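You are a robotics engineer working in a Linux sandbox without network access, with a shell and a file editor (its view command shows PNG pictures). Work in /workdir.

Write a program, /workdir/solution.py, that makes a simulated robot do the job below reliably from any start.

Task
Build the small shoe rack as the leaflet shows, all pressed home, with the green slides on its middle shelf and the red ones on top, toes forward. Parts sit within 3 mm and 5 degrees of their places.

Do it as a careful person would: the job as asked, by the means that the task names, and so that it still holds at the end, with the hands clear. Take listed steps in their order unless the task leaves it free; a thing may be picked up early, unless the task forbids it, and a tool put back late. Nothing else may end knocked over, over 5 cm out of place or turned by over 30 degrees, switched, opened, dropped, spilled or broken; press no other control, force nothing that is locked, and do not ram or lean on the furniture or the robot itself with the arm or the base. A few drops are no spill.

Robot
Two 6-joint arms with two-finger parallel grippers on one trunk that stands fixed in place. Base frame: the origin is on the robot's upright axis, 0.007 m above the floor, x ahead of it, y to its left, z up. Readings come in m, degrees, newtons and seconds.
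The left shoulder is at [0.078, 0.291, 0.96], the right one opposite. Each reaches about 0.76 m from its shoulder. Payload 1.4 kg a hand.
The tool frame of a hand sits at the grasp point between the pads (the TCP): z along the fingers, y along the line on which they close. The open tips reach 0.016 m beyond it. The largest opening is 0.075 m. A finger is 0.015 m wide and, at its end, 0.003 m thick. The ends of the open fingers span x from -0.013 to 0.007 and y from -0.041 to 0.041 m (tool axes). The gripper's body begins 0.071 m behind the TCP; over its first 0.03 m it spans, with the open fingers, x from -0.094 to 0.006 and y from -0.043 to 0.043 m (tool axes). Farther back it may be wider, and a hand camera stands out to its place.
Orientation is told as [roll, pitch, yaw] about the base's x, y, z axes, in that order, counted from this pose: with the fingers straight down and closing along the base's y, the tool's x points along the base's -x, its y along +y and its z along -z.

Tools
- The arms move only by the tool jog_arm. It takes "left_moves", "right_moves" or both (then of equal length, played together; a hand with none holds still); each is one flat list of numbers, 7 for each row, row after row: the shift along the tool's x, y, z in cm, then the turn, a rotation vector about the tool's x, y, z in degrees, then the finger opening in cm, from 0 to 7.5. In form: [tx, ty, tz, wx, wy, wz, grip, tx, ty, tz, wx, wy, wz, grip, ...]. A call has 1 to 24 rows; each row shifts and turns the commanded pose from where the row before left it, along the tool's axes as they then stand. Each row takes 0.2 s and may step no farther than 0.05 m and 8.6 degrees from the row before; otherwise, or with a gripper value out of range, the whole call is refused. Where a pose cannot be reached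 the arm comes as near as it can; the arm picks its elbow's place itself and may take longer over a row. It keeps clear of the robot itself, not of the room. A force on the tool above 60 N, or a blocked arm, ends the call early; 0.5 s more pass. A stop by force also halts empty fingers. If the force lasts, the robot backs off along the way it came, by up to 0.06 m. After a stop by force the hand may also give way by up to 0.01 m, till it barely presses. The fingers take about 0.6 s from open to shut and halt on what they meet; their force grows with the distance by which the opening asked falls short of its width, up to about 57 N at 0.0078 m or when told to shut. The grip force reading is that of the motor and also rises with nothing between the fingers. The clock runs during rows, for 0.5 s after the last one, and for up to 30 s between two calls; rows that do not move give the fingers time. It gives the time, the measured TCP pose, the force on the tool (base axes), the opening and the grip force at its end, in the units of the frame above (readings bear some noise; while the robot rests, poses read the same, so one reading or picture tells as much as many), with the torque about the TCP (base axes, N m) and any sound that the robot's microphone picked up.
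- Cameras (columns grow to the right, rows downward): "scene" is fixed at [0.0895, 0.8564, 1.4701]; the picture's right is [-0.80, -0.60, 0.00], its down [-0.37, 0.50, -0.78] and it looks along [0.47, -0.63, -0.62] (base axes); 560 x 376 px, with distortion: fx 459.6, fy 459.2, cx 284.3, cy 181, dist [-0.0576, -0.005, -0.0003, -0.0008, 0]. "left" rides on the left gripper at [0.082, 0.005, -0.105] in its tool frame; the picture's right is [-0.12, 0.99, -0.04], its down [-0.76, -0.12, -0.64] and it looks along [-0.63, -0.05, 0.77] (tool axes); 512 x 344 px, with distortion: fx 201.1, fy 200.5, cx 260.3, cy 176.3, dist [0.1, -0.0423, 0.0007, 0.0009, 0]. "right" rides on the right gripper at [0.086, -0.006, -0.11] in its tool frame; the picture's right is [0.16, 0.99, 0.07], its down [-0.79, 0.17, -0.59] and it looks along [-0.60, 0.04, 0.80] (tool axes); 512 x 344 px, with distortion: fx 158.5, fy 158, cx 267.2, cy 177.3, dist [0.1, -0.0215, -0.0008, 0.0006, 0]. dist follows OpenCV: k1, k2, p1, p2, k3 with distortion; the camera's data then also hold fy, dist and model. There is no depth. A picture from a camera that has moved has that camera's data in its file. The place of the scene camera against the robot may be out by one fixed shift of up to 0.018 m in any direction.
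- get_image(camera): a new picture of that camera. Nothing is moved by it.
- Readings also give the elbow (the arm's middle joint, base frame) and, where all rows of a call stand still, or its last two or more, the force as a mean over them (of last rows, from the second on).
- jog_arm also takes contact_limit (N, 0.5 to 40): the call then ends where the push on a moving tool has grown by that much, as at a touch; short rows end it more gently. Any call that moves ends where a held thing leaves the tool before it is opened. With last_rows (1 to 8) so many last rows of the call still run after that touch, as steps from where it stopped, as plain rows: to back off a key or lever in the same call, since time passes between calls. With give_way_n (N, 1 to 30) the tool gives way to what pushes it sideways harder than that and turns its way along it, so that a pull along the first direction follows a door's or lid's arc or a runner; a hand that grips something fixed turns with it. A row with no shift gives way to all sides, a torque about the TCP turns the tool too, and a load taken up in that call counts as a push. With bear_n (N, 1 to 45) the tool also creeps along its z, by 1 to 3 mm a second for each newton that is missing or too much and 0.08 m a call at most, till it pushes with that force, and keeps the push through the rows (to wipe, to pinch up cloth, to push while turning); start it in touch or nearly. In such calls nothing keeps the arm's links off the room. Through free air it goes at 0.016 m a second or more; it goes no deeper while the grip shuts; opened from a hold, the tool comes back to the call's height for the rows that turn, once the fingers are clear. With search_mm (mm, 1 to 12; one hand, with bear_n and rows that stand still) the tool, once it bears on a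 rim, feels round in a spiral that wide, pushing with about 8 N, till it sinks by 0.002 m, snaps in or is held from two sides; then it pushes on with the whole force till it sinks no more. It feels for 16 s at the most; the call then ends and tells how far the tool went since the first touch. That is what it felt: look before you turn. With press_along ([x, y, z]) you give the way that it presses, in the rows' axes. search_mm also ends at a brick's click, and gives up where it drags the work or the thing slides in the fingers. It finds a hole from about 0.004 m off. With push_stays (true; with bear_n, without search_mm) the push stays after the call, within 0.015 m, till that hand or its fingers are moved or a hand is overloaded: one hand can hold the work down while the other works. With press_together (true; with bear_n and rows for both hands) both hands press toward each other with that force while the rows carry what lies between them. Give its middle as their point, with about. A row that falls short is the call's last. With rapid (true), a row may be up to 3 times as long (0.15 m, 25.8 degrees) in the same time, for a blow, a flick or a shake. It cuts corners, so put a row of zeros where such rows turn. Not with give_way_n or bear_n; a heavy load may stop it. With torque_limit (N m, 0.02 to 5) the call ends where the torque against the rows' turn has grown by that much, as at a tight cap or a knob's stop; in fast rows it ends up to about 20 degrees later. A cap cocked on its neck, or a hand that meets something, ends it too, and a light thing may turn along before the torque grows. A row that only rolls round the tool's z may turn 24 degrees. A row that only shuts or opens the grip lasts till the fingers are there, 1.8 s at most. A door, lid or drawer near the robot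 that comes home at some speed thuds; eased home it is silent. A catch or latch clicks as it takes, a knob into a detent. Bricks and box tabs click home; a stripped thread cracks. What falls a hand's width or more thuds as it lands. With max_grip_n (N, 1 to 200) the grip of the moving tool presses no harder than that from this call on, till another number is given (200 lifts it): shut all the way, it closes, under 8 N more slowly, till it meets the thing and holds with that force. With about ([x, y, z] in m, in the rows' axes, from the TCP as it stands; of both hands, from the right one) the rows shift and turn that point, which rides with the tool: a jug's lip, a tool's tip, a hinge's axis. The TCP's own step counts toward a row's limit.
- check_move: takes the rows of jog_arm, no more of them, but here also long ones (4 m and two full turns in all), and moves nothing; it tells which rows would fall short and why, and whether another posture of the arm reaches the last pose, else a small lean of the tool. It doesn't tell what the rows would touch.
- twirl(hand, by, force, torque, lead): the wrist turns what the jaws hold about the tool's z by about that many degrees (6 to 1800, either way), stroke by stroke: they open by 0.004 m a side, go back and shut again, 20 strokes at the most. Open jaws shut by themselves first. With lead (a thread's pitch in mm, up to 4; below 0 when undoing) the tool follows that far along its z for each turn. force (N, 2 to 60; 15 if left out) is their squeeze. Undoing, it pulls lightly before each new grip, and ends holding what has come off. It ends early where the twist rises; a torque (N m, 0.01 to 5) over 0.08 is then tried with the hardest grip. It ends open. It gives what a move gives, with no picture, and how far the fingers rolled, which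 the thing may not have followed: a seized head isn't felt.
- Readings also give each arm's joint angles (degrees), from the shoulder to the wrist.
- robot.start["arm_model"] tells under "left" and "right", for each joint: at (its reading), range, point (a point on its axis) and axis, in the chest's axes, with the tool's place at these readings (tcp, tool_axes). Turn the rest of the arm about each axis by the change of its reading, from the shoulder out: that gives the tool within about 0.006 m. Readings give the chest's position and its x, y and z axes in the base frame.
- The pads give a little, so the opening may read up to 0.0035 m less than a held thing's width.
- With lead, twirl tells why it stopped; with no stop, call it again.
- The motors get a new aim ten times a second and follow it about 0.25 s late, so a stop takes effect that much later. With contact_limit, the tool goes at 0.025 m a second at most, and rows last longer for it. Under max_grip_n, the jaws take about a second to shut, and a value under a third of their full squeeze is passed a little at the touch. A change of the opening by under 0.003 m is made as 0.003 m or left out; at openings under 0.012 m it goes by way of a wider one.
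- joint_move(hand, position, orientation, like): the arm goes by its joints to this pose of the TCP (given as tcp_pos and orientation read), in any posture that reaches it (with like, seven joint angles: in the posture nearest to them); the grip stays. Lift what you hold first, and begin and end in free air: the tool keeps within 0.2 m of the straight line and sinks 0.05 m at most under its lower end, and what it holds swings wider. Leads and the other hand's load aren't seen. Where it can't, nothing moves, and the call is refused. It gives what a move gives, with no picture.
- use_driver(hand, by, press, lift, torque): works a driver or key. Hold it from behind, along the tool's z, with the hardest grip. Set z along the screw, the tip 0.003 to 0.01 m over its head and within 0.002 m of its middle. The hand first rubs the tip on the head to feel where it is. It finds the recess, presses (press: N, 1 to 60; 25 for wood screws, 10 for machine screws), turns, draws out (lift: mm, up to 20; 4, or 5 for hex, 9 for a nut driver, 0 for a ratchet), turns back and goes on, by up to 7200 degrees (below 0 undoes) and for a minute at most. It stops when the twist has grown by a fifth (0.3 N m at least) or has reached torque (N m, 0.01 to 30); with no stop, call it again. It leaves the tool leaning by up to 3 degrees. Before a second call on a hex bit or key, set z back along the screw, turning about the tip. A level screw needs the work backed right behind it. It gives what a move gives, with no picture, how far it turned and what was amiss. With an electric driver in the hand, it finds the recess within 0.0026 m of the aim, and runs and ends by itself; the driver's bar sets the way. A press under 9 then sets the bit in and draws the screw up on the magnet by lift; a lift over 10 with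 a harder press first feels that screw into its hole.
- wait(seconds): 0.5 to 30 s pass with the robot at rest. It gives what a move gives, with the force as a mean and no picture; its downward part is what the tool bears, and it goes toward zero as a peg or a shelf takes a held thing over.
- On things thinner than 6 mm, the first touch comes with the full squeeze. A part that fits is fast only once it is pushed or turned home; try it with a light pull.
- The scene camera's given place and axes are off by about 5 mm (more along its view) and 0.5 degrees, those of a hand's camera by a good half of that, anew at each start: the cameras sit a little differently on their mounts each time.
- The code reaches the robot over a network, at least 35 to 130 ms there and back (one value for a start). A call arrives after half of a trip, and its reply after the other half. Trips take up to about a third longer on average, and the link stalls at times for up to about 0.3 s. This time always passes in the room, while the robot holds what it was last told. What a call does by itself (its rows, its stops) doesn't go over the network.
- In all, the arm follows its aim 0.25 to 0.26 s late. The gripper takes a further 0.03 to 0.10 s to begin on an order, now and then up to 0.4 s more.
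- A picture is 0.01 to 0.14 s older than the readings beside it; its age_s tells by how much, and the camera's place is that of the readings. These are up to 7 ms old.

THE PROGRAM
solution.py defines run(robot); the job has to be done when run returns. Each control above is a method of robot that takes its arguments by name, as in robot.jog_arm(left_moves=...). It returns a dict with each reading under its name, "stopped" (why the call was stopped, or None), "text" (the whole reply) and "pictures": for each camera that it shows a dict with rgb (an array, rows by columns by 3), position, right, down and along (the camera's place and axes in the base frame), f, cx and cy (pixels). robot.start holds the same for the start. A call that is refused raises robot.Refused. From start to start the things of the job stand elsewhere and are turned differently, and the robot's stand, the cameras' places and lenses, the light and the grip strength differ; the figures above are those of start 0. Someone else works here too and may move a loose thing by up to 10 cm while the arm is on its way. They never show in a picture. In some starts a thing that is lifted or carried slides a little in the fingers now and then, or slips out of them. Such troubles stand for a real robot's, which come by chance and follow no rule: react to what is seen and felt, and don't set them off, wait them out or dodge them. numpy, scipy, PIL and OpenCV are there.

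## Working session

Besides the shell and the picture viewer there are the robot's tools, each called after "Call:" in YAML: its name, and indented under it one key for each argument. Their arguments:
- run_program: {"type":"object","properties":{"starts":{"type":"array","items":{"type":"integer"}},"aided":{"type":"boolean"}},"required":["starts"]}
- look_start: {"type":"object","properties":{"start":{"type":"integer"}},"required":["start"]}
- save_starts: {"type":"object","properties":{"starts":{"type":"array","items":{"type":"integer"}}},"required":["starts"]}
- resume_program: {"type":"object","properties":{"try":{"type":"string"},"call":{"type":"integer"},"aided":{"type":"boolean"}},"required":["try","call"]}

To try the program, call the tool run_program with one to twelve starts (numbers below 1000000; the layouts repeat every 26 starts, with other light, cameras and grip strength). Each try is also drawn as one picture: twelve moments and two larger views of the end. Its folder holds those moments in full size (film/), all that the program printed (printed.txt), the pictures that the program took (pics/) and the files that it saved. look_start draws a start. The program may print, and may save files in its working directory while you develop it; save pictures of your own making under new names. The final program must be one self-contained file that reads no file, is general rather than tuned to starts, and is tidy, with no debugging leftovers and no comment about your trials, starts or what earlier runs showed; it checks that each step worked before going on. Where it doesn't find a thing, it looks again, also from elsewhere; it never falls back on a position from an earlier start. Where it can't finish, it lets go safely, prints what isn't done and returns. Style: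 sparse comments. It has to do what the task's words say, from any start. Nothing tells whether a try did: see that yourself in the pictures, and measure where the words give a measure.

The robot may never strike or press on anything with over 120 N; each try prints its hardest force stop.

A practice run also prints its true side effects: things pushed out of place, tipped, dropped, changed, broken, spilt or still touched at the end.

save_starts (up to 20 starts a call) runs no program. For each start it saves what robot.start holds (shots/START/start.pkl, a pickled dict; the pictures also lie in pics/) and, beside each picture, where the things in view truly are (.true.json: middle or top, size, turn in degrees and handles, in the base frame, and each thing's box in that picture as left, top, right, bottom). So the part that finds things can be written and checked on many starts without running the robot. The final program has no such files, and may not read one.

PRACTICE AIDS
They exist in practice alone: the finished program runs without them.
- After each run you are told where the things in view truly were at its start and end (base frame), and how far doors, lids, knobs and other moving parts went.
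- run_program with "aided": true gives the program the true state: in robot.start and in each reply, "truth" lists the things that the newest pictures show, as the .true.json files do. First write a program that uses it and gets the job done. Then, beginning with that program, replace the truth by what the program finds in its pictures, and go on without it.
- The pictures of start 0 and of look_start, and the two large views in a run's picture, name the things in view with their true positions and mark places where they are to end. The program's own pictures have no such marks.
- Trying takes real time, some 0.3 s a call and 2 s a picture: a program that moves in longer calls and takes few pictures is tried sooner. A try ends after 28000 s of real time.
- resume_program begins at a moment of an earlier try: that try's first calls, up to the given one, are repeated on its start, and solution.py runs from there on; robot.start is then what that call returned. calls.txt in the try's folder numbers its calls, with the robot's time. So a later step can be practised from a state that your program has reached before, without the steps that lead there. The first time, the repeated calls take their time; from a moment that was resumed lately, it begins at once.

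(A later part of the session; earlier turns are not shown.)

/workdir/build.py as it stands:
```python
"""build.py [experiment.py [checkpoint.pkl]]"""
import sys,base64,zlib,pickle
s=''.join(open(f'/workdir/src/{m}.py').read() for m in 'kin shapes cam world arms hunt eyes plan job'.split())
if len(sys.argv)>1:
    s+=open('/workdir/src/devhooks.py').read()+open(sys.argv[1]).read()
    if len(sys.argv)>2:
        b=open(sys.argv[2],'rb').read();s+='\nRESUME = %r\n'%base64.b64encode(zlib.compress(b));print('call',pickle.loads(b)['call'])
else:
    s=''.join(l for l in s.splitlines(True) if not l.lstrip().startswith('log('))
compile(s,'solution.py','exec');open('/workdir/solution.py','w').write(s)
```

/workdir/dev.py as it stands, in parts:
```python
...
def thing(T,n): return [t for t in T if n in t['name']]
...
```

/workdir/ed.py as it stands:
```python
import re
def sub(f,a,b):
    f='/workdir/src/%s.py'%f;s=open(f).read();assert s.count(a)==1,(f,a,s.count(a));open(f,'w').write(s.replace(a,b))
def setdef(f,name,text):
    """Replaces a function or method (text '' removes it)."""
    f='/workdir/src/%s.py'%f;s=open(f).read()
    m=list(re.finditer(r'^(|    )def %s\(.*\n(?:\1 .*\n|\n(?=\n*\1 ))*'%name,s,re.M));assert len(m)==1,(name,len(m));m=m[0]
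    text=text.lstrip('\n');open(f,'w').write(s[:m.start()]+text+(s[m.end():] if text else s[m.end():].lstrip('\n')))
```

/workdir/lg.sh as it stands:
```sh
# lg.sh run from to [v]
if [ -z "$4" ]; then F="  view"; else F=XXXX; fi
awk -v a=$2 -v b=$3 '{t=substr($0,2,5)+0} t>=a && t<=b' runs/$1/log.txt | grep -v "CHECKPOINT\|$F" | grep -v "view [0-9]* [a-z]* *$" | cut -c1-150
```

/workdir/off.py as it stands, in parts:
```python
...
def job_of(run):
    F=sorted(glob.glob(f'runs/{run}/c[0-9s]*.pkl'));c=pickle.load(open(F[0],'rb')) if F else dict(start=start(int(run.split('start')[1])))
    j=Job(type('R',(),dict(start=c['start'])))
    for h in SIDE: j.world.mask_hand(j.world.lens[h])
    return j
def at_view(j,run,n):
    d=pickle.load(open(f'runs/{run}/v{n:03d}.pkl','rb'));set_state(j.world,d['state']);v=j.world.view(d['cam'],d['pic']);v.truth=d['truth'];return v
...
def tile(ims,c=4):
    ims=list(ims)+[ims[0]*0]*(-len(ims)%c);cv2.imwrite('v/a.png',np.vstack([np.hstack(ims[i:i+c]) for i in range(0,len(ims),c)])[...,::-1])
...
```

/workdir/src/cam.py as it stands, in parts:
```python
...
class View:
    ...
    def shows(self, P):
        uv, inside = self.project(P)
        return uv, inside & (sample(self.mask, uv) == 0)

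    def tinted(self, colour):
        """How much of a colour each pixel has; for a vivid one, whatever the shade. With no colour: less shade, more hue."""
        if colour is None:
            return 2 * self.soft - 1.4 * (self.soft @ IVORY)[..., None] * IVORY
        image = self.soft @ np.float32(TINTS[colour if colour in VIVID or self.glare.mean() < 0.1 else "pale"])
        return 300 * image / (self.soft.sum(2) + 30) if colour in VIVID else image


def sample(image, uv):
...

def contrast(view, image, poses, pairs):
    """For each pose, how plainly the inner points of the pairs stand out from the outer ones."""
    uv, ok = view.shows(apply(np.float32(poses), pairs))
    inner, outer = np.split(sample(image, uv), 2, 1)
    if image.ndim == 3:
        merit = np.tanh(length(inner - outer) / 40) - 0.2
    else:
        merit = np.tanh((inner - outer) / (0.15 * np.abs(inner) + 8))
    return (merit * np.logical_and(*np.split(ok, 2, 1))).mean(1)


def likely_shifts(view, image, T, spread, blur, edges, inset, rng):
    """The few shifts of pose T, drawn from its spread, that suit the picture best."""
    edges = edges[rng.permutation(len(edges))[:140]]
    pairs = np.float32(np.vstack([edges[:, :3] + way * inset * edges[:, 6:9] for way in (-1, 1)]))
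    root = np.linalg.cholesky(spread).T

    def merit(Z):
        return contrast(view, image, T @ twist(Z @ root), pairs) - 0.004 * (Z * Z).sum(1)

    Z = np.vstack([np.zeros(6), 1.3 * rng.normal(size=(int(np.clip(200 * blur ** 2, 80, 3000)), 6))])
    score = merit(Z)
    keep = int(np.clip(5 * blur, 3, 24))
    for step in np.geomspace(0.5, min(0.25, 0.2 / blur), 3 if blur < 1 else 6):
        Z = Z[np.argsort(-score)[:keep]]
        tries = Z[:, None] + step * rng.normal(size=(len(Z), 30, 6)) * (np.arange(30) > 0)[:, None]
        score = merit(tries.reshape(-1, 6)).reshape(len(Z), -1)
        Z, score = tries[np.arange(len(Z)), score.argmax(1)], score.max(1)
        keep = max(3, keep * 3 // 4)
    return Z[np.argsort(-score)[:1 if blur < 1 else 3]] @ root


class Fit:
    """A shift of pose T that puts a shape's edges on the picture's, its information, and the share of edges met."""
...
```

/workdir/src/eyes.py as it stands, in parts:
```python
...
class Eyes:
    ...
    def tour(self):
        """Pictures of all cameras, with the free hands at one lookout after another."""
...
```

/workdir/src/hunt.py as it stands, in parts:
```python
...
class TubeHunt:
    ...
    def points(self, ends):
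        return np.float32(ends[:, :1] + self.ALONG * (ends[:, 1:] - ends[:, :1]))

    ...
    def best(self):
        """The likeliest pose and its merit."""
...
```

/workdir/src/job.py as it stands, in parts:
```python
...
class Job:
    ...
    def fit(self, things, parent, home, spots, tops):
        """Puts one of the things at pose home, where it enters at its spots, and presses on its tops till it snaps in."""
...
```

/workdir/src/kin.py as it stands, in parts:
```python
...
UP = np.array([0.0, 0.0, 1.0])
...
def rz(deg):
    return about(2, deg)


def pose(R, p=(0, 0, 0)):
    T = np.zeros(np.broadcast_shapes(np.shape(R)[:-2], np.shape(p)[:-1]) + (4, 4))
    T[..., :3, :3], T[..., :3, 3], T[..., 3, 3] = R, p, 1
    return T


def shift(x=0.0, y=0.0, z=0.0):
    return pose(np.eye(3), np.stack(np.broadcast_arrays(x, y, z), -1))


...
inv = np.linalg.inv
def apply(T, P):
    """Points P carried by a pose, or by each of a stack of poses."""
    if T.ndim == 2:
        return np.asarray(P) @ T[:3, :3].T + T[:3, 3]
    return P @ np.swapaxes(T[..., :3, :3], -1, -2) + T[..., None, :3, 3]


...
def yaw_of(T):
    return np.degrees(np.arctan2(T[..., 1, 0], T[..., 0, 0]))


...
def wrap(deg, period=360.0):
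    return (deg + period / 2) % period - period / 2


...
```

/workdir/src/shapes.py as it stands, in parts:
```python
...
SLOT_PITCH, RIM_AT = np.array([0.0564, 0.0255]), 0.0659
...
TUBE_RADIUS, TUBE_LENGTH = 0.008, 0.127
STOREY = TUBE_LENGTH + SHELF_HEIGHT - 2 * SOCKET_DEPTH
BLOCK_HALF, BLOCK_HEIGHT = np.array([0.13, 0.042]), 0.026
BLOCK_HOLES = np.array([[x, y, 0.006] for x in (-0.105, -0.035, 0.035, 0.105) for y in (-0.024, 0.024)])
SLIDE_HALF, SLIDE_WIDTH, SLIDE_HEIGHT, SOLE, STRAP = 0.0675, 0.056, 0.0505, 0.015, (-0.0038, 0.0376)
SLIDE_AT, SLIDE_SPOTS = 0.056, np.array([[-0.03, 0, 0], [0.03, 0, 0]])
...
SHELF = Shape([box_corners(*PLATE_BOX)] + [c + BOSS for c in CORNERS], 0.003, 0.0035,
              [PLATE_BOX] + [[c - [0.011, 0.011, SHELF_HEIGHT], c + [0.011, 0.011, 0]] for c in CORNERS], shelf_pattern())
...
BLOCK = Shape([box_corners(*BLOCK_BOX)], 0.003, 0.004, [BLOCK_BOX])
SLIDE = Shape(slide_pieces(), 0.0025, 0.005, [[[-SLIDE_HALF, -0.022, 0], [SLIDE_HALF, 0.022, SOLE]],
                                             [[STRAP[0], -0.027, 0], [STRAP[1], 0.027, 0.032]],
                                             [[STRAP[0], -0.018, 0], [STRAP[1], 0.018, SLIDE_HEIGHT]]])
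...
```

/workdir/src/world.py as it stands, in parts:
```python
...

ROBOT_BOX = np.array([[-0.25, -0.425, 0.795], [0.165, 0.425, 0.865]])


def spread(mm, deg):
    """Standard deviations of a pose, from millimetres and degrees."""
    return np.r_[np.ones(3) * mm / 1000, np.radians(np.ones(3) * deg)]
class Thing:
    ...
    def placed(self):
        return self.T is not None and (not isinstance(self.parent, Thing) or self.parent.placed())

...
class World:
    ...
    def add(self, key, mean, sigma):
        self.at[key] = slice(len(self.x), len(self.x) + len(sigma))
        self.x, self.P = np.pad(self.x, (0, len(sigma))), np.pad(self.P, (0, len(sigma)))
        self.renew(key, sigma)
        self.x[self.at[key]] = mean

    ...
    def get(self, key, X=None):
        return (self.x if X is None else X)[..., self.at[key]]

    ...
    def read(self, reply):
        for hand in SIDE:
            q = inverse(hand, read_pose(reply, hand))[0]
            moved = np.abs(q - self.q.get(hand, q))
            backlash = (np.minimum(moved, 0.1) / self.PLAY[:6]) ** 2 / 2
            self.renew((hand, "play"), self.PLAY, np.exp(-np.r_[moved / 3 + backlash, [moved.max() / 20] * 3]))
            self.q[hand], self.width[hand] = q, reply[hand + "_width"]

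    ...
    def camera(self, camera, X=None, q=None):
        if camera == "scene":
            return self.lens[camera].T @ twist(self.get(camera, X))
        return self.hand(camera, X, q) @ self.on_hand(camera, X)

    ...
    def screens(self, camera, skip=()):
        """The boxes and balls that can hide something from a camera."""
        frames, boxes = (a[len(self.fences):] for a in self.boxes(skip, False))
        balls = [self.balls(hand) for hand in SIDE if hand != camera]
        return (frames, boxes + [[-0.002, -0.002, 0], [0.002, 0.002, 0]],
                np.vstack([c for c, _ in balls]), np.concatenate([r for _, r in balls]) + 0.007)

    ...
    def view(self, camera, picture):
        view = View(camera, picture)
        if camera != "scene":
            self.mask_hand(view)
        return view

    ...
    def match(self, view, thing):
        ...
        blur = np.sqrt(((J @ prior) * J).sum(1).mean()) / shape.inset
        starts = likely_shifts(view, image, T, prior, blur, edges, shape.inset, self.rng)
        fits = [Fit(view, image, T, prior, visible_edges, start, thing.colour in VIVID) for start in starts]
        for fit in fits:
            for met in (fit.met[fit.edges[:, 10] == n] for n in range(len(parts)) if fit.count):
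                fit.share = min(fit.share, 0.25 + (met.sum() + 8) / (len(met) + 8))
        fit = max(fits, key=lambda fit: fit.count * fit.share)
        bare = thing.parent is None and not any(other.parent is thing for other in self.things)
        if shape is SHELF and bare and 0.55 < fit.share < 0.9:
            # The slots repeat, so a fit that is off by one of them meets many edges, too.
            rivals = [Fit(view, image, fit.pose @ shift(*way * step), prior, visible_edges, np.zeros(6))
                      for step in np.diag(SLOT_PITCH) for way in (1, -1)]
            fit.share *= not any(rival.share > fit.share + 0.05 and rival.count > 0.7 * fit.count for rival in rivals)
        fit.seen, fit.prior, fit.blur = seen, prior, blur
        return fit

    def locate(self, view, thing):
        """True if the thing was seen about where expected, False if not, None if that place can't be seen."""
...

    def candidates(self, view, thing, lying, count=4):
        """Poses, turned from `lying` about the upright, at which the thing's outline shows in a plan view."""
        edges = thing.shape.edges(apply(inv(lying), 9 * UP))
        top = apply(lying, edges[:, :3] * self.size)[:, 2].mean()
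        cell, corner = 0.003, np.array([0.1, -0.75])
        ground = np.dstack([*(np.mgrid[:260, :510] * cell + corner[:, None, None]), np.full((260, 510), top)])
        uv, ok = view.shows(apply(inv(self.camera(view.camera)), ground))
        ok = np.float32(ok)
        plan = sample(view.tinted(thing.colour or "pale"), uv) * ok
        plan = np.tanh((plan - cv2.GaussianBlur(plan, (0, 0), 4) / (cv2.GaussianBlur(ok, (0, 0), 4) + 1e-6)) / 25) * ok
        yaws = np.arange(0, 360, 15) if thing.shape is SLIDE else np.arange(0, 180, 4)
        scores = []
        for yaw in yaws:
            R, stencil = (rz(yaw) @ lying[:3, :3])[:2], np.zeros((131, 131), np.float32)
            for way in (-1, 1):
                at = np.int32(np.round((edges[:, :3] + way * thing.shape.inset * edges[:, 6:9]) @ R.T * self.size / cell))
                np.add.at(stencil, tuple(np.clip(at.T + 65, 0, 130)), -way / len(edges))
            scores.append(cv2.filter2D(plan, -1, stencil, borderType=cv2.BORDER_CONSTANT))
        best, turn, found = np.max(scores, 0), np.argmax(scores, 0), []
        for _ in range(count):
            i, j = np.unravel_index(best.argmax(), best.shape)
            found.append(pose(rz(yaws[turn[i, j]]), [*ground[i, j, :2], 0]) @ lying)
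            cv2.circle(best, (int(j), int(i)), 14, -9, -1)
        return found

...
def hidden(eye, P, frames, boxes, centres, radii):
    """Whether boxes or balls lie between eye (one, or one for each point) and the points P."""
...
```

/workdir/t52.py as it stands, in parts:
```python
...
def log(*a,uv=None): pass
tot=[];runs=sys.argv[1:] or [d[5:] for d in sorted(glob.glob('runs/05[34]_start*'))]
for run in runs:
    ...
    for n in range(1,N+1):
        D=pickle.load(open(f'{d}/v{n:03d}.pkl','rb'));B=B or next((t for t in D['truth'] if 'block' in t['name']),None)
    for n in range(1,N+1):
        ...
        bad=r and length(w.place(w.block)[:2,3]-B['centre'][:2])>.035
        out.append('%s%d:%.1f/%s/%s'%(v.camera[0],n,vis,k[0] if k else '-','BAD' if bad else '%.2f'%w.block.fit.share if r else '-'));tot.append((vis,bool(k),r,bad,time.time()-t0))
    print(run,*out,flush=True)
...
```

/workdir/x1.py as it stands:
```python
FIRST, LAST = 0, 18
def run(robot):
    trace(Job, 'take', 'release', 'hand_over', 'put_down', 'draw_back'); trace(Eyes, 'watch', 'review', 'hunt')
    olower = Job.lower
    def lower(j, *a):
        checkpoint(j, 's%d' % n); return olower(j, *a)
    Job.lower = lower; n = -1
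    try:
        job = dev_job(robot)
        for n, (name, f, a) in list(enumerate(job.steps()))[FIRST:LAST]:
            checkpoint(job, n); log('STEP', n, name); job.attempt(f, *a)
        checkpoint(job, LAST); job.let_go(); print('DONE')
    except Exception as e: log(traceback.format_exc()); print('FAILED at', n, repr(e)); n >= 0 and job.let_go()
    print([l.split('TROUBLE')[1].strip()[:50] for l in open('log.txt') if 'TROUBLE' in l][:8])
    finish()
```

```bash
cd /workdir && cp -r src old/src13 && python - <<'E'
from ed import sub,setdef
import re
s=open('src/world.py').read()
a=s.index('    def candidates(');b=s.index('        best, turn, found = np.max(scores')
s=s[:a]+'''    def plan_scores(self, view, colour, points, weights, yaws):
        """For each yaw and each cell of a plan view at the points' height: how much the colour stands out at them."""
        uv, ok = view.shows(apply(inv(self.camera(view.camera)), PLAN + points[:, 2].mean() * UP))
        ok = np.float32(ok)
        plan = sample(view.tinted(colour), uv) * ok
        plan = np.tanh((plan - cv2.GaussianBlur(plan, (0, 0), 4) / (cv2.GaussianBlur(ok, (0, 0), 4) + 1e-6)) / 25) * ok
        stencils = np.zeros((len(yaws), 131, 131), np.float32)
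        for stencil, cells in zip(stencils, np.round(rz(yaws)[:, :2] @ points.T / CELL)):
            np.add.at(stencil, tuple(np.clip(np.int32(cells) + 65, 0, 130)), weights)
        return np.array([cv2.filter2D(plan, -1, stencil, borderType=cv2.BORDER_CONSTANT) for stencil in stencils])

    def candidates(self, view, thing, lying, count=4):
        """Poses, turned from `lying` about the upright, at which the thing's outline shows, and the dark mouths of the block's tubes."""
        edges = thing.shape.edges(apply(inv(lying), 9 * UP))
        yaws = np.arange(0, 360, 15) if thing.shape is SLIDE else np.arange(0, 180, 4)
        pairs = apply(lying, astride(edges, thing.shape.inset) * self.size)
        scores = self.plan_scores(view, thing.colour, pairs, np.repeat([1, -1], len(edges)) / len(edges), yaws)
        if thing is self.block:
            scores += self.plan_scores(view, "pale", apply(lying, (BLOCK_HOLES + TUBE_LENGTH * UP) * self.size), -MOUTH / 8, yaws)
'''+s[b:]
s=s.replace('[*ground[i, j, :2], 0]','PLAN[i, j]').replace('''[0.165, 0.425, 0.865]])
''','''[0.165, 0.425, 0.865]])
CELL = 0.003
MOUTH = float(__import__('os').environ.get('MOUTH', 1))
PLAN = np.dstack(np.mgrid[:260, :510, :1]) * CELL + [0.1, -0.75, 0]
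''')
open('src/world.py','w').write(s)
sub('cam','''def contrast(view''','''def astride(edges, inset):
    """Points just inside the edges, followed by points just outside."""
    return np.vstack([edges[:, :3] + way * inset * edges[:, 6:9] for way in (-1, 1)])


def contrast(view''')
sub('cam','''    edges = edges[rng.permutation(len(edges))[:140]]
    pairs = np.float32(np.vstack([edges[:, :3] + way * inset * edges[:, 6:9] for way in (-1, 1)]))
''','''    pairs = np.float32(astride(edges[rng.permutation(len(edges))[:140]], inset))
''')
E
cat > t53.py <<'E'
from off import *
def log(*a,uv=None): pass
tot=[];runs=sys.argv[1:] or [d[5:] for d in sorted(glob.glob('runs/05[34]_start*'))]
WS=(0,.5,1,2,9)
for run in runs:
    d='runs/'+run;j=job_of(run)
    w=j.world;out=[];B=None
    N=18 if '206' in run else 9
    for n in range(1,N+1):
        D=pickle.load(open(f'{d}/v{n:03d}.pkl','rb'));B=B or next((t for t in D['truth'] if 'block' in t['name']),None)
    for n in range(1,N+1):
        v=at_view(j,run,n);w.block.T=None
        for s in w.shelves:
            if s.placed(): w.locate(v,s)
        T=pose(rz(B['yaw']),[*B['centre'][:2],w.floor]);P=apply(T,BLOCK.edges(9*UP)[:,:3]*w.size)
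        vis=(v.shows(apply(inv(w.camera(v.camera)),P))[1]&~hidden(w.camera(v.camera)[:3,3],P,*w.screens(v.camera))).mean()
        if vis<.3: continue
        ks=[]
        for MOUTH in WS:
            C=w.candidates(v,w.block,shift(z=w.floor))
            ks.append(next((i for i,c in enumerate(C) if abs((inv(T)@c)[0,3])<.025 and abs((inv(T)@c)[1,3])<.02 and abs(wrap(yaw_of(c)-B['yaw'],180))<6),9))
        out.append('%s%d:%.1f/%s'%(v.camera[0],n,vis,''.join(map(str,ks)).replace('9','-')));tot.append([vis]+ks)
    print(run,*out,flush=True)
tot=np.array(tot,float)
for a,b in((.3,.6),(.6,.85),(.85,2)): m=(tot[:,0]>=a)&(tot[:,0]<b);print(a,m.sum(),(tot[m,1:]<9).mean(0).round(2),(tot[m,1:]==0).mean(0).round(2))
E
time python t53.py 2>&1 | cut -c1-250
```

```text
053_start195 s1:0.6/----- l2:0.5/----- r3:0.6/----- s4:0.6/----- r6:0.7/00000 s7:0.6/----- l8:0.5/00000 r9:0.4/-----
053_start196 s1:1.0/00000 l2:0.7/----- r3:0.8/00000 s4:0.4/11111 l5:1.0/11111 s7:0.6/00000 l8:0.3/----- r9:1.0/00000
053_start197 s1:1.0/00000 l2:1.0/00000 r3:0.4/----- s4:1.0/00000 l5:0.4/22222 r6:0.9/00000 s7:1.0/00000 l8:1.0/00000
053_start198 l2:0.4/----- r3:0.5/----- s4:0.9/11111 l5:0.3/00000 r9:0.5/00000
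053_start199 s1:1.0/00000 l2:0.4/----- s4:1.0/00000 r6:0.4/----- s7:1.0/00000 l8:0.5/00000
053_start200 l2:0.4/----- r3:0.5/----- s4:1.0/00000 r6:0.8/00000 s7:0.9/00000 l8:0.4/----- r9:0.4/-----
053_start201 l2:0.7/----- r3:1.0/00000 s4:0.7/00000 l5:1.0/00000 s7:0.3/33333 l8:0.5/----- r9:0.9/00000
053_start202 s1:0.9/----- l2:0.9/00000 r3:1.0/00000 s4:1.0/22222 l5:1.0/00000 r6:0.6/00000 s7:1.0/----- l8:0.6/----- r9:1.0/00000
053_start219 s1:1.0/00000 l2:0.4/----- s4:1.0/00000 r6:0.3/33333 s7:1.0/00000 l8:0.5/-----
053_start223 s1:0.7/00000 l2:1.0/00000 r3:0.7/----- s4:1.0/00000 r6:1.0/00000 s7:0.9/00000 l8:1.0/00000 r9:0.4/-----
054_start203 s1:0.5/----- s4:0.5/----- r6:0.3/----- s7:0.5/-----
054_start204 s1:0.9/00000 l2:0.7/00000 s4:0.9/00000 r6:0.7/00000 s7:0.9/00000 l8:0.8/00000
054_start205 s1:0.9/----- l2:1.0/00000 r3:0.4/----- s4:1.0/----- l5:0.6/00000 r6:0.7/00000 s7:1.0/----- l8:1.0/00000 r9:0.4/-----
054_start206 s1:0.6/----- s4:0.6/----- r6:0.6/00000 s7:0.6/----- l8:0.3/----- s10:0.6/----- l11:0.4/----- r12:1.0/----- s13:0.6/----- l14:1.0/11111 r15:1.0/----- s16:0.5/----- r18:1.0/-----
054_start207 s1:0.7/00000 l2:0.6/00000 r3:0.6/----- s4:1.0/00000 r6:1.0/----- s7:1.0/00000 l8:0.7/00000 r9:0.4/-----
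054_start234 s1:1.0/00000 l2:0.4/----- r3:0.7/----- s4:1.0/00000 r6:0.6/00000 s7:1.0/00000 l8:0.6/00000 r9:0.5/-----
054_start235 s1:0.4/----- l2:1.0/00000 r3:1.0/11111 s4:1.0/00000 l5:1.0/00000 r6:0.8/00000 s7:1.0/00000 l8:1.0/00000 r9:1.0/00000
054_start236 s1:1.0/00000 l2:0.7/11111 r3:0.7/----- s4:1.0/00000 l5:0.7/00000 r6:0.4/11111 s7:1.0/00000 l8:0.6/22222 r9:0.7/00000
054_start237 s1:1.0/00000 l2:0.9/00000 r3:0.4/----- s4:1.0/00000 r6:1.0/00000 s7:1.0/00000 l8:0.9/00000 r9:0.4/-----
054_start238 s1:1.0/00000 l2:1.0/00000 r3:1.0/00000 s4:1.0/00000 l5:1.0/00000 r6:0.9/00000 s7:1.0/00000 l8:1.0/00000 r9:1.0/00000
0.3 44 [0.25 0.25 0.25 0.25 0.25] [0.14 0.14 0.14 0.14 0.14]
0.6 35 [0.6 0.6 0.6 0.6 0.6] [0.54 0.54 0.54 0.54 0.54]
0.85 76 [0.88 0.88 0.88 0.88 0.88] [0.82 0.82 0.82 0.82 0.82]
real	5m40.020s
user	5m34.425s
sys	0m7.152s
```

```bash
cd /workdir && cat > t54.py <<'E'
from off import *
ims=[]
for a in sys.argv[1:]:
    run,n=a.split(':');n=int(n);d='runs/'+run;j=job_of(run);w=j.world
    B=next(t for k in range(1,9) for t in pickle.load(open(f'{d}/v{k:03d}.pkl','rb'))['truth'] if 'block' in t['name'])
    v=at_view(j,run,n);w.block.T=None
    for s in w.shelves:
        if s.placed(): w.locate(v,s)
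    T=pose(rz(B['yaw']),[*B['centre'][:2],w.floor])
    for z,P in((BLOCK_HEIGHT,BLOCK.edges(9*UP)[::3,:3]),(TUBE_LENGTH+.006,BLOCK_HOLES)):
        G=np.dstack(np.mgrid[-130:130,-200:200,:1])*-.001+[*B['centre'][:2],w.floor+z*w.size]
        uv,ok=v.shows(apply(inv(w.camera(v.camera)),G));im=np.uint8(sample(v.soft,uv)*ok[...,None])
        for p in apply(T,P*w.size)-T[:3,3]: cv2.circle(im,(int(200-1000*p[1]),int(130-1000*p[0])),1,(255,0,255),-1)
        ims.append(im)
tile(ims,4)
E
python t54.py 053_start202:1 054_start205:4 054_start206:1 054_start206:12 054_start206:14 054_start207:6 053_start196:2 054_start203:4
```

```text
(no output)
```

View /workdir/v/a.png

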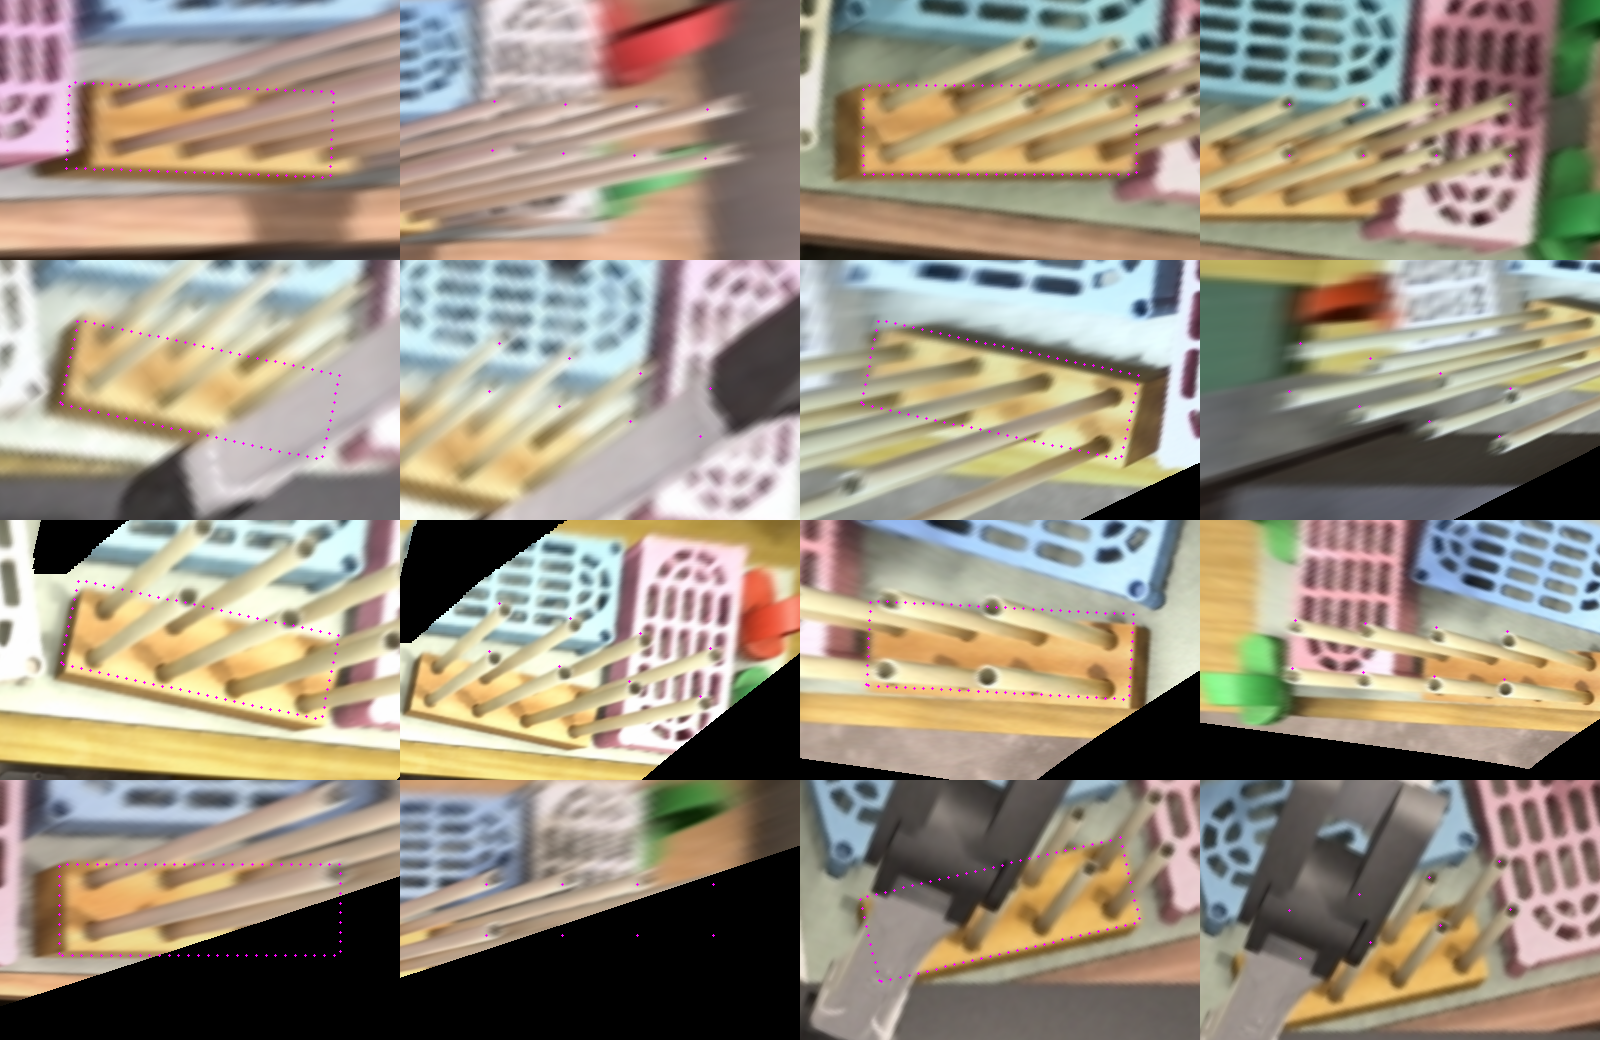

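```bash
cd /workdir && cat > t53.py <<'E'
from off import *
def log(*a,uv=None): pass
tot=[];runs=sys.argv[1:] or [d[5:] for d in sorted(glob.glob('runs/05[34]_start*'))]
WS=[(1,0,0,0,0),(1,.5,0,0,0),(1,0,.5,0,0),(1,0,1,0,0),(1,.5,1,0,0),(1,0,1,1,0),(0,0,1,1,0),(1,0,0,1,0),(1,0,1,1,1),(1,0,.5,.5,.5),(1,.3,.5,.5,0),(1,0,2,2,0)]
yaws=np.arange(0,180,4)
for run in runs:
    d='runs/'+run;j=job_of(run)
    w=j.world;out=[];B=None
    N=18 if '206' in run else 9
    for n in range(1,N+1):
        D=pickle.load(open(f'{d}/v{n:03d}.pkl','rb'));B=B or next((t for t in D['truth'] if 'block' in t['name']),None)
    for n in range(1,N+1):
        v=at_view(j,run,n);w.block.T=None
        for s in w.shelves:
            if s.placed(): w.locate(v,s)
        T=pose(rz(B['yaw']),[*B['centre'][:2],w.floor]);P=apply(T,BLOCK.edges(9*UP)[:,:3]*w.size)
        vis=(v.shows(apply(inv(w.camera(v.camera)),P))[1]&~hidden(w.camera(v.camera)[:3,3],P,*w.screens(v.camera))).mean()
        if vis<.3: continue
        ks=[];E=BLOCK.edges(9*UP);f=lambda P:P*w.size+w.floor*UP
        mid=np.array([[x,y,BLOCK_HEIGHT] for x in np.linspace(-.12,.12,15) for y in (-.036,-.008,.008,.036)])
        L=[w.plan_scores(v,'wood',f(astride(E,BLOCK.inset)),np.repeat([1,-1],len(E))/len(E),yaws),
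           w.plan_scores(v,'pale',f(BLOCK_HOLES+TUBE_LENGTH*UP),-1/8,yaws),
           w.plan_scores(v,'wood',f(BLOCK_HOLES+.03*UP),-1/8,yaws),
           w.plan_scores(v,'wood',f(mid),1/len(mid),yaws),
           w.plan_scores(v,'wood',f(BLOCK_HOLES+.05*UP),-1/8,yaws)]
        for W in WS:
            S=sum(a*l for a,l in zip(W,L) if a);best,turn=S.max(0),S.argmax(0);k=99
            for r in range(30):
                i,jj=np.unravel_index(best.argmax(),best.shape);c=inv(T)@pose(rz(yaws[turn[i,jj]]),PLAN[i,jj]);cv2.circle(best,(int(jj),int(i)),14,-9,-1)
                if abs(c[0,3])<.025 and abs(c[1,3])<.02 and abs(wrap(yaw_of(c),180))<6.5: k=r;break
            ks.append(k)
        tot.append([vis]+ks)
        if '206' in run: print(n,'%.1f'%vis,ks)
tot=np.array(tot,float)
for i,W in enumerate(WS):
    print(W,*['%.2f %.2f %.2f |'%tuple((tot[(tot[:,0]>=a)&(tot[:,0]<b),1+i]<k).mean() for k in(1,4,12)) for a,b in((.3,.6),(.6,.85),(.85,2))])
E
time python t53.py 2>&1 | cut -c1-250
```

```text
1 0.6 [99, 99, 99, 99, 11, 99, 99, 99, 99, 99, 5, 26]
4 0.6 [99, 99, 99, 99, 5, 6, 14, 99, 99, 8, 1, 6]
6 0.6 [4, 0, 8, 17, 3, 99, 99, 5, 99, 99, 1, 99]
7 0.6 [99, 7, 99, 99, 3, 6, 10, 99, 8, 10, 0, 3]
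8 0.3 [26, 13, 19, 99, 22, 99, 99, 25, 99, 22, 10, 99]
10 0.6 [99, 99, 13, 18, 19, 9, 99, 99, 99, 99, 8, 99]
11 0.4 [19, 8, 25, 28, 99, 99, 99, 23, 99, 99, 18, 99]
12 1.0 [99, 17, 99, 99, 4, 99, 99, 99, 18, 3, 5, 99]
13 0.6 [99, 99, 99, 99, 99, 14, 99, 99, 99, 99, 8, 16]
14 1.0 [7, 3, 0, 0, 0, 0, 5, 4, 2, 0, 0, 1]
15 1.0 [99, 99, 99, 3, 6, 99, 99, 99, 99, 99, 99, 99]
16 0.5 [99, 99, 9, 18, 18, 8, 99, 99, 99, 99, 8, 99]
18 1.0 [99, 15, 99, 99, 10, 99, 99, 99, 99, 99, 99, 99]
(1, 0, 0, 0, 0) 0.07 0.11 0.30 | 0.37 0.51 0.63 | 0.76 0.80 0.89 |
(1, 0.5, 0, 0, 0) 0.23 0.34 0.52 | 0.63 0.66 0.71 | 0.89 0.95 0.95 |
(1, 0, 0.5, 0, 0) 0.20 0.23 0.36 | 0.43 0.51 0.57 | 0.91 0.92 0.92 |
(1, 0, 1, 0, 0) 0.09 0.18 0.20 | 0.31 0.43 0.49 | 0.83 0.88 0.88 |
(1, 0.5, 1, 0, 0) 0.16 0.23 0.36 | 0.43 0.60 0.69 | 0.88 0.92 0.96 |
(1, 0, 1, 1, 0) 0.09 0.18 0.30 | 0.34 0.37 0.54 | 0.74 0.82 0.86 |
(0, 0, 1, 1, 0) 0.00 0.05 0.14 | 0.03 0.11 0.29 | 0.45 0.51 0.61 |
(1, 0, 0, 1, 0) 0.09 0.11 0.32 | 0.34 0.43 0.57 | 0.75 0.82 0.83 |
(1, 0, 1, 1, 1) 0.07 0.11 0.16 | 0.20 0.29 0.40 | 0.67 0.75 0.80 |
(1, 0, 0.5, 0.5, 0.5) 0.09 0.18 0.30 | 0.34 0.43 0.54 | 0.82 0.87 0.89 |
(1, 0.3, 0.5, 0.5, 0) 0.20 0.34 0.59 | 0.57 0.66 0.71 | 0.88 0.92 0.93 |
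(1, 0, 2, 2, 0) 0.07 0.14 0.18 | 0.23 0.31 0.46 | 0.61 0.74 0.80 |
real	3m40.702s
user	3m40.347s
sys	0m1.243s
```

```bash
cd /workdir && python - <<'E'
from ed import sub
sub('world',"MOUTH = float(__import__('os').environ.get('MOUTH', 1))\n","")
sub('world',"-MOUTH / 8","-0.06")
sub('world',"def candidates(self, view, thing, lying, count=4):","def candidates(self, view, thing, lying):")
sub('world',"for _ in range(count):","for _ in range(16 if thing is self.block else 4):")
sub('world','''        if shape is SHELF and bare and 0.55 < fit.share < 0.9:
            # The slots repeat, so a fit that is off by one of them meets many edges, too.
            rivals = [Fit(view, image, fit.pose @ shift(*way * step), prior, visible_edges, np.zeros(6))
                      for step in np.diag(SLOT_PITCH) for way in (1, -1)]
''','''        if (shape is SHELF and bare or shape is BLOCK and blur > 2) and 0.55 < fit.share < 0.9:
            # Slots and tubes repeat, so a fit that is off by one of them meets many edges, too.
            rivals = [Fit(view, image, fit.pose @ shift(*way * step), prior, visible_edges, np.zeros(6))
                      for step in np.diag(SLOT_PITCH if shape is SHELF else HOLE_PITCH) for way in (1, -1)]
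''')
sub('shapes','''BLOCK_HALF, BLOCK_HEIGHT = np.array([0.13, 0.042]), 0.026
BLOCK_HOLES = np.array([[x, y, 0.006] for x in (-0.105, -0.035, 0.035, 0.105) for y in (-0.024, 0.024)])
''','''BLOCK_HALF, BLOCK_HEIGHT, HOLE_PITCH = np.array([0.13, 0.042]), 0.026, np.array([0.07, 0.048])
BLOCK_HOLES = np.array([[*HOLE_PITCH * [i - 1.5, j - 0.5], 0.006] for i in range(4) for j in range(2)])
''')
E
sed -i 's/        C=w.candidates.*/        C=[]/' t52.py; time python t52.py 2>&1 | sed 's,/-/,/,g' | cut -c1-250
```

```text
Still running in the background as job /tmp/bash_jobs.1000/e8e3c807f1e8 (pid 19902).
```

```bash
cat /tmp/bash_jobs.1000/e8e3c807f1e8/stdout
```

```text
053_start195 s1:0.6/- l2:0.5/- r3:0.6/- s4:0.6/- . r6:0.7/0.85 s7:0.6/- l8:0.5/0.90 r9:0.4/0.91
053_start196 s1:1.0/0.86 l2:0.7/- r3:0.8/0.89 s4:0.4/0.85 l5:1.0/0.95 . s7:0.6/0.88 l8:0.3/- r9:1.0/0.85
053_start197 s1:1.0/0.92 l2:1.0/0.89 r3:0.4/- s4:1.0/0.91 l5:0.4/0.84 r6:0.9/0.90 s7:1.0/0.93 l8:1.0/0.85 .
053_start198 . l2:0.4/- r3:0.5/0.95 s4:0.9/0.82 l5:0.3/0.91 . . . r9:0.5/0.85
053_start199 s1:1.0/0.92 l2:0.4/0.91 . s4:1.0/0.92 . r6:0.4/- s7:1.0/0.93 l8:0.5/0.81 .
053_start200 . l2:0.4/- r3:0.5/- s4:1.0/0.82 . r6:0.8/0.86 s7:0.9/0.83 l8:0.4/- r9:0.4/-
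053_start201 . l2:0.7/- r3:1.0/0.84 s4:0.7/0.88 l5:1.0/0.84 . s7:0.3/- l8:0.5/- r9:0.9/0.86
053_start202 s1:0.9/- l2:0.9/0.93 r3:1.0/0.92 s4:1.0/0.86 l5:1.0/0.86 r6:0.6/0.90 s7:1.0/0.87 l8:0.6/0.91 r9:1.0/0.87
053_start219 s1:1.0/0.85 l2:0.4/- . s4:1.0/0.85 . r6:0.3/0.83 s7:1.0/0.85 l8:0.5/- .
053_start223 s1:0.7/0.92 l2:1.0/0.87 r3:0.7/- s4:1.0/0.93 . r6:1.0/0.84 s7:0.9/0.94 l8:1.0/0.81 r9:0.4/-
054_start203 s1:0.5/- . . s4:0.5/0.89 . r6:0.3/- s7:0.5/0.84 . .
054_start204 s1:0.9/0.87 l2:0.7/0.85 . s4:0.9/0.88 . r6:0.7/0.92 s7:0.9/0.87 l8:0.8/0.82 .
054_start205 s1:0.9/0.90 l2:1.0/0.92 r3:0.4/- s4:1.0/0.92 l5:0.6/0.82 r6:0.7/0.86 s7:1.0/0.93 l8:1.0/0.88 r9:0.4/0.93
054_start206 s1:0.6/- . . s4:0.6/- . r6:0.6/- s7:0.6/0.96 l8:0.3/- . s10:0.6/- l11:0.4/0.89 r12:1.0/- s13:0.6/- l14:1.0/0.87 r15:1.0/- s16:0.5/- . r18:1.0/0.90
054_start207 s1:0.7/0.88 l2:0.6/0.95 r3:0.6/- s4:1.0/0.86 . r6:1.0/- s7:1.0/0.89 l8:0.7/0.93 r9:0.4/-
054_start234 s1:1.0/0.87 l2:0.4/0.93 r3:0.7/0.84 s4:1.0/0.86 . r6:0.6/0.84 s7:1.0/0.87 l8:0.6/0.86 r9:0.5/0.82
054_start235 s1:0.4/0.89 l2:1.0/0.92 r3:1.0/0.86 s4:1.0/0.86 l5:1.0/0.85 r6:0.8/- s7:1.0/0.87 l8:1.0/0.87 r9:1.0/0.86
054_start236 s1:1.0/- l2:0.7/0.92 r3:0.7/0.86 s4:1.0/0.82 l5:0.7/0.92 r6:0.4/0.82 s7:1.0/- l8:0.6/0.86 r9:0.7/0.90
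054_start237 s1:1.0/0.90 l2:0.9/0.93 r3:0.4/- s4:1.0/0.89 . r6:1.0/0.89 s7:1.0/0.88 l8:0.9/0.88 r9:0.4/-
054_start238 s1:1.0/0.82 l2:1.0/0.90 r3:1.0/0.92 s4:1.0/0.83 l5:1.0/0.86 r6:0.9/0.90 s7:1.0/0.82 l8:1.0/0.89 r9:1.0/0.94
0.3 44 [0.   0.43 0.   2.57]
0.6 35 [0.   0.69 0.   3.36]
0.85 76 [0.   0.92 0.   4.52]
```

```bash
cd /workdir && python - <<'E'
from ed import sub
sub('eyes',"for n, views in enumerate(self.tour()):","for n, views in enumerate(itertools.chain(self.tour(), self.tour())):")
E
python t39.py 054 | tail -14; grep -h "TROUBLE" runs/054_start203/log.txt | cut -c1-120; bash lg.sh 054_start203 280 345 v | cut -c1-170 | head -50
```

```text
054_start204 0.986  0.2  0.3  0 |  1.9  0.6  0 |  0.2  0.3  0 |  0.9  0.4  0
054_start205 1.044  0.2  0.2  0 |  1.9  0.4  0 |  1.2  0.1  0 |  0.8 -0.5 -1
054_start207 1.012  0.5  1.1 -0 | -0.1 -0.5  1 |  0.0 -0.8 -0 |  0.2  0.5  1
054_start234 0.966  1.2  0.9  0 |  0.3 -0.3  0 |  1.2  0.9  0 |  0.3 -0.3  0
054_start235 0.970  1.4  1.2 -0 |  1.5  0.5  1 | -0.8  1.1  1 |  1.9  1.4 -0
054_start236 1.084 -1.8  1.5  1 | -1.2 -0.8 -1 |  1.2  1.3 -0 |  0.8 -0.9  1
054_start237 1.079 -0.8  0.3  1 |  1.5 -0.2  1 | -0.7 -0.7  1 |  1.4  0.8  1
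054_start238 1.009  0.4  0.9  0 | -0.4 -1.9 -1 |  0.3 -0.1  0 |  0.7  0.1  0
1 -1 [0.16 0.78 0.22] [0.97 0.46 0.38]
1 1 [ 0.68 -0.26  0.1 ] [1.1  0.77 0.68]
0 -1 [0.33 0.24 0.22] [0.75 0.74 0.32]
0 1 [0.88 0.19 0.22] [0.52 0.7  0.51]
[1.5 1.6 1.6 1.7 1.9 1.9 1.9 2.  2.3 2.4] 32
[  338 #254] TROUBLE the green slide isn't seen where it should be
[  457 #344] TROUBLE the green slide isn't seen where it should be
[  533 #408] TROUBLE the green slide lies off its place
[  280 #216]   view 111 left cr1(312,0.94,0.1)
[  280 #216]   view 112 right bl2(496,0.96,0.1) pi0(359,0.99,0.0) cr1(353,0.88,1.2)
[  280 #216] seen [-1.7 -0.1 -0.5] [-0.7  0.2 -1.6] [-1.6 -0.5 -0.1] [-0.6 -0.3 -1.3] [ 3.8 -0.9 -0.4] aim [0. 0.]
[  283 #219]   view 113 left cr1(316,0.95,0.1)
[  283 #219]   view 114 right bl2(506,0.96,0.1) pi0(361,0.99,0.1) cr1(335,0.85,0.6)
[  283 #219] seen [-0.4 -0.6  3.6] [ 0.1 -0.5  4.2] [-0.4 -0.9  3.8] [ 0.2 -0.7  4.4] [ 3.1 -0.6 -0.5] aim [0. 0.]
[  285 #222]   view 115 left cr1(313,0.94,0.0)
[  285 #222]   view 116 right bl2(476,0.96,0.1) pi0(357,0.98,0.0) cr1(343,0.87,0.2)
[  285 #222] seen [ 0.  -0.3 -4.3] [ 0.5 -0.2 -4.1] [ 0.1 -0.6 -4.3] [ 0.6 -0.4 -4.1] [ 2.7 -0.3  0. ] aim [0. 0.]
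[  288 #225]   view 117 left cr1(316,0.95,0.1)
[  288 #225]   view 118 right bl2(449,0.95,0.2) pi0(355,0.98,0.0) cr1(363,0.87,0.4)
[  288 #225] seen [ -0.5  -0.3 -10.8] [  0.2  -0.1 -10.9] [ -0.5  -0.7 -10.7] [  0.2  -0.5 -10.9] [ 3.7 -0.7 -0.3] aim [0. 0.]
[  288 #225] > release left
[  301 #230] push left 12.263659623827408 [0.003 0.    0.016]
[  304 #233]   view 119 left cr1(465,0.97,1.0) pi0(216,1.00,0.4)
[  304 #233]   view 120 scene bl2(89,0.94,0.1) cr1(185,0.93,0.3) pi0(474,1.00,0.3)
[  308 #236]   view 121 left cr1(417,0.95,1.1) pi0(206,0.99,0.8)
[  308 #236] push miss [ 0.   0.9 -0.1] [-0.16 -0.03 -0.01]
[  310 #237] push right 30.221209630282516 [0.003 0.    0.016]
[  314 #240]   view 122 right cr1(345,0.77,1.0)
[  314 #240]   view 123 scene bl2(91,0.97,0.2) cr1(125,0.78,0.2) pi0(465,1.00,0.2)
[  318 #243]   view 124 right cr1(311,0.81,1.3)
[  321 #245]   view 125 right cr1(318,0.79,0.8)
[  321 #245] push miss [-1.1 -0.2 -1.4] [-0.13  0.12  0.11]
[  324 #246] ROBOT None ['heard: snap']
[  329 #250] STEP 5 a green slide
[  334 #251] > take left green slide4 tilt 15
[  338 #254]   view 126 left bl2(211,0.88,2.2) cr1(121,0.74,2.7) !gr4(2,0.02,0.9) !gr4(2,0.02,0.4) !gr4(14,0.12,2.1) !gr4(24,0.20,2.4)
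[  338 #254]   view 127 scene bl2(121,0.87,0.6) cr1(568,0.98,1.6) pi0(473,1.00,0.1) !gr4(0,0.00,0.0) !gr4(0,0.00,0.0) !gr4(0,0.00,0.0) !gr4(0,0.00,0.0
[  338 #254] TROUBLE the green slide isn't seen where it should be
[  338 #254] > draw_back
[  341 #256] > review
[  344 #260]   view 128 scene pi0(473,1.00,0.1) cr1(286,0.99,0.4) bl2(74,0.85,0.8) BL3(324,0.89,0.2) !gr4(12,0.09,0.5) S:gr4=121,0.92 re6(125,0.98,0.2
[  344 #260]   view 129 left cr1(562,0.95,1.1) pi0(197,1.00,0.7) bl2(132,0.99,1.7) re7(42,1.00,0.4)
[  344 #260]   view 130 right pi0(576,1.00,1.2) bl2(274,0.98,0.4) cr1(208,0.78,1.8) !gr4(0,0.00,0.0) S:gr4=99,0.93 re7(114,0.93,0.8)
```

```bash
cd /workdir && python build.py x1.py
```

```text
(no output)
```

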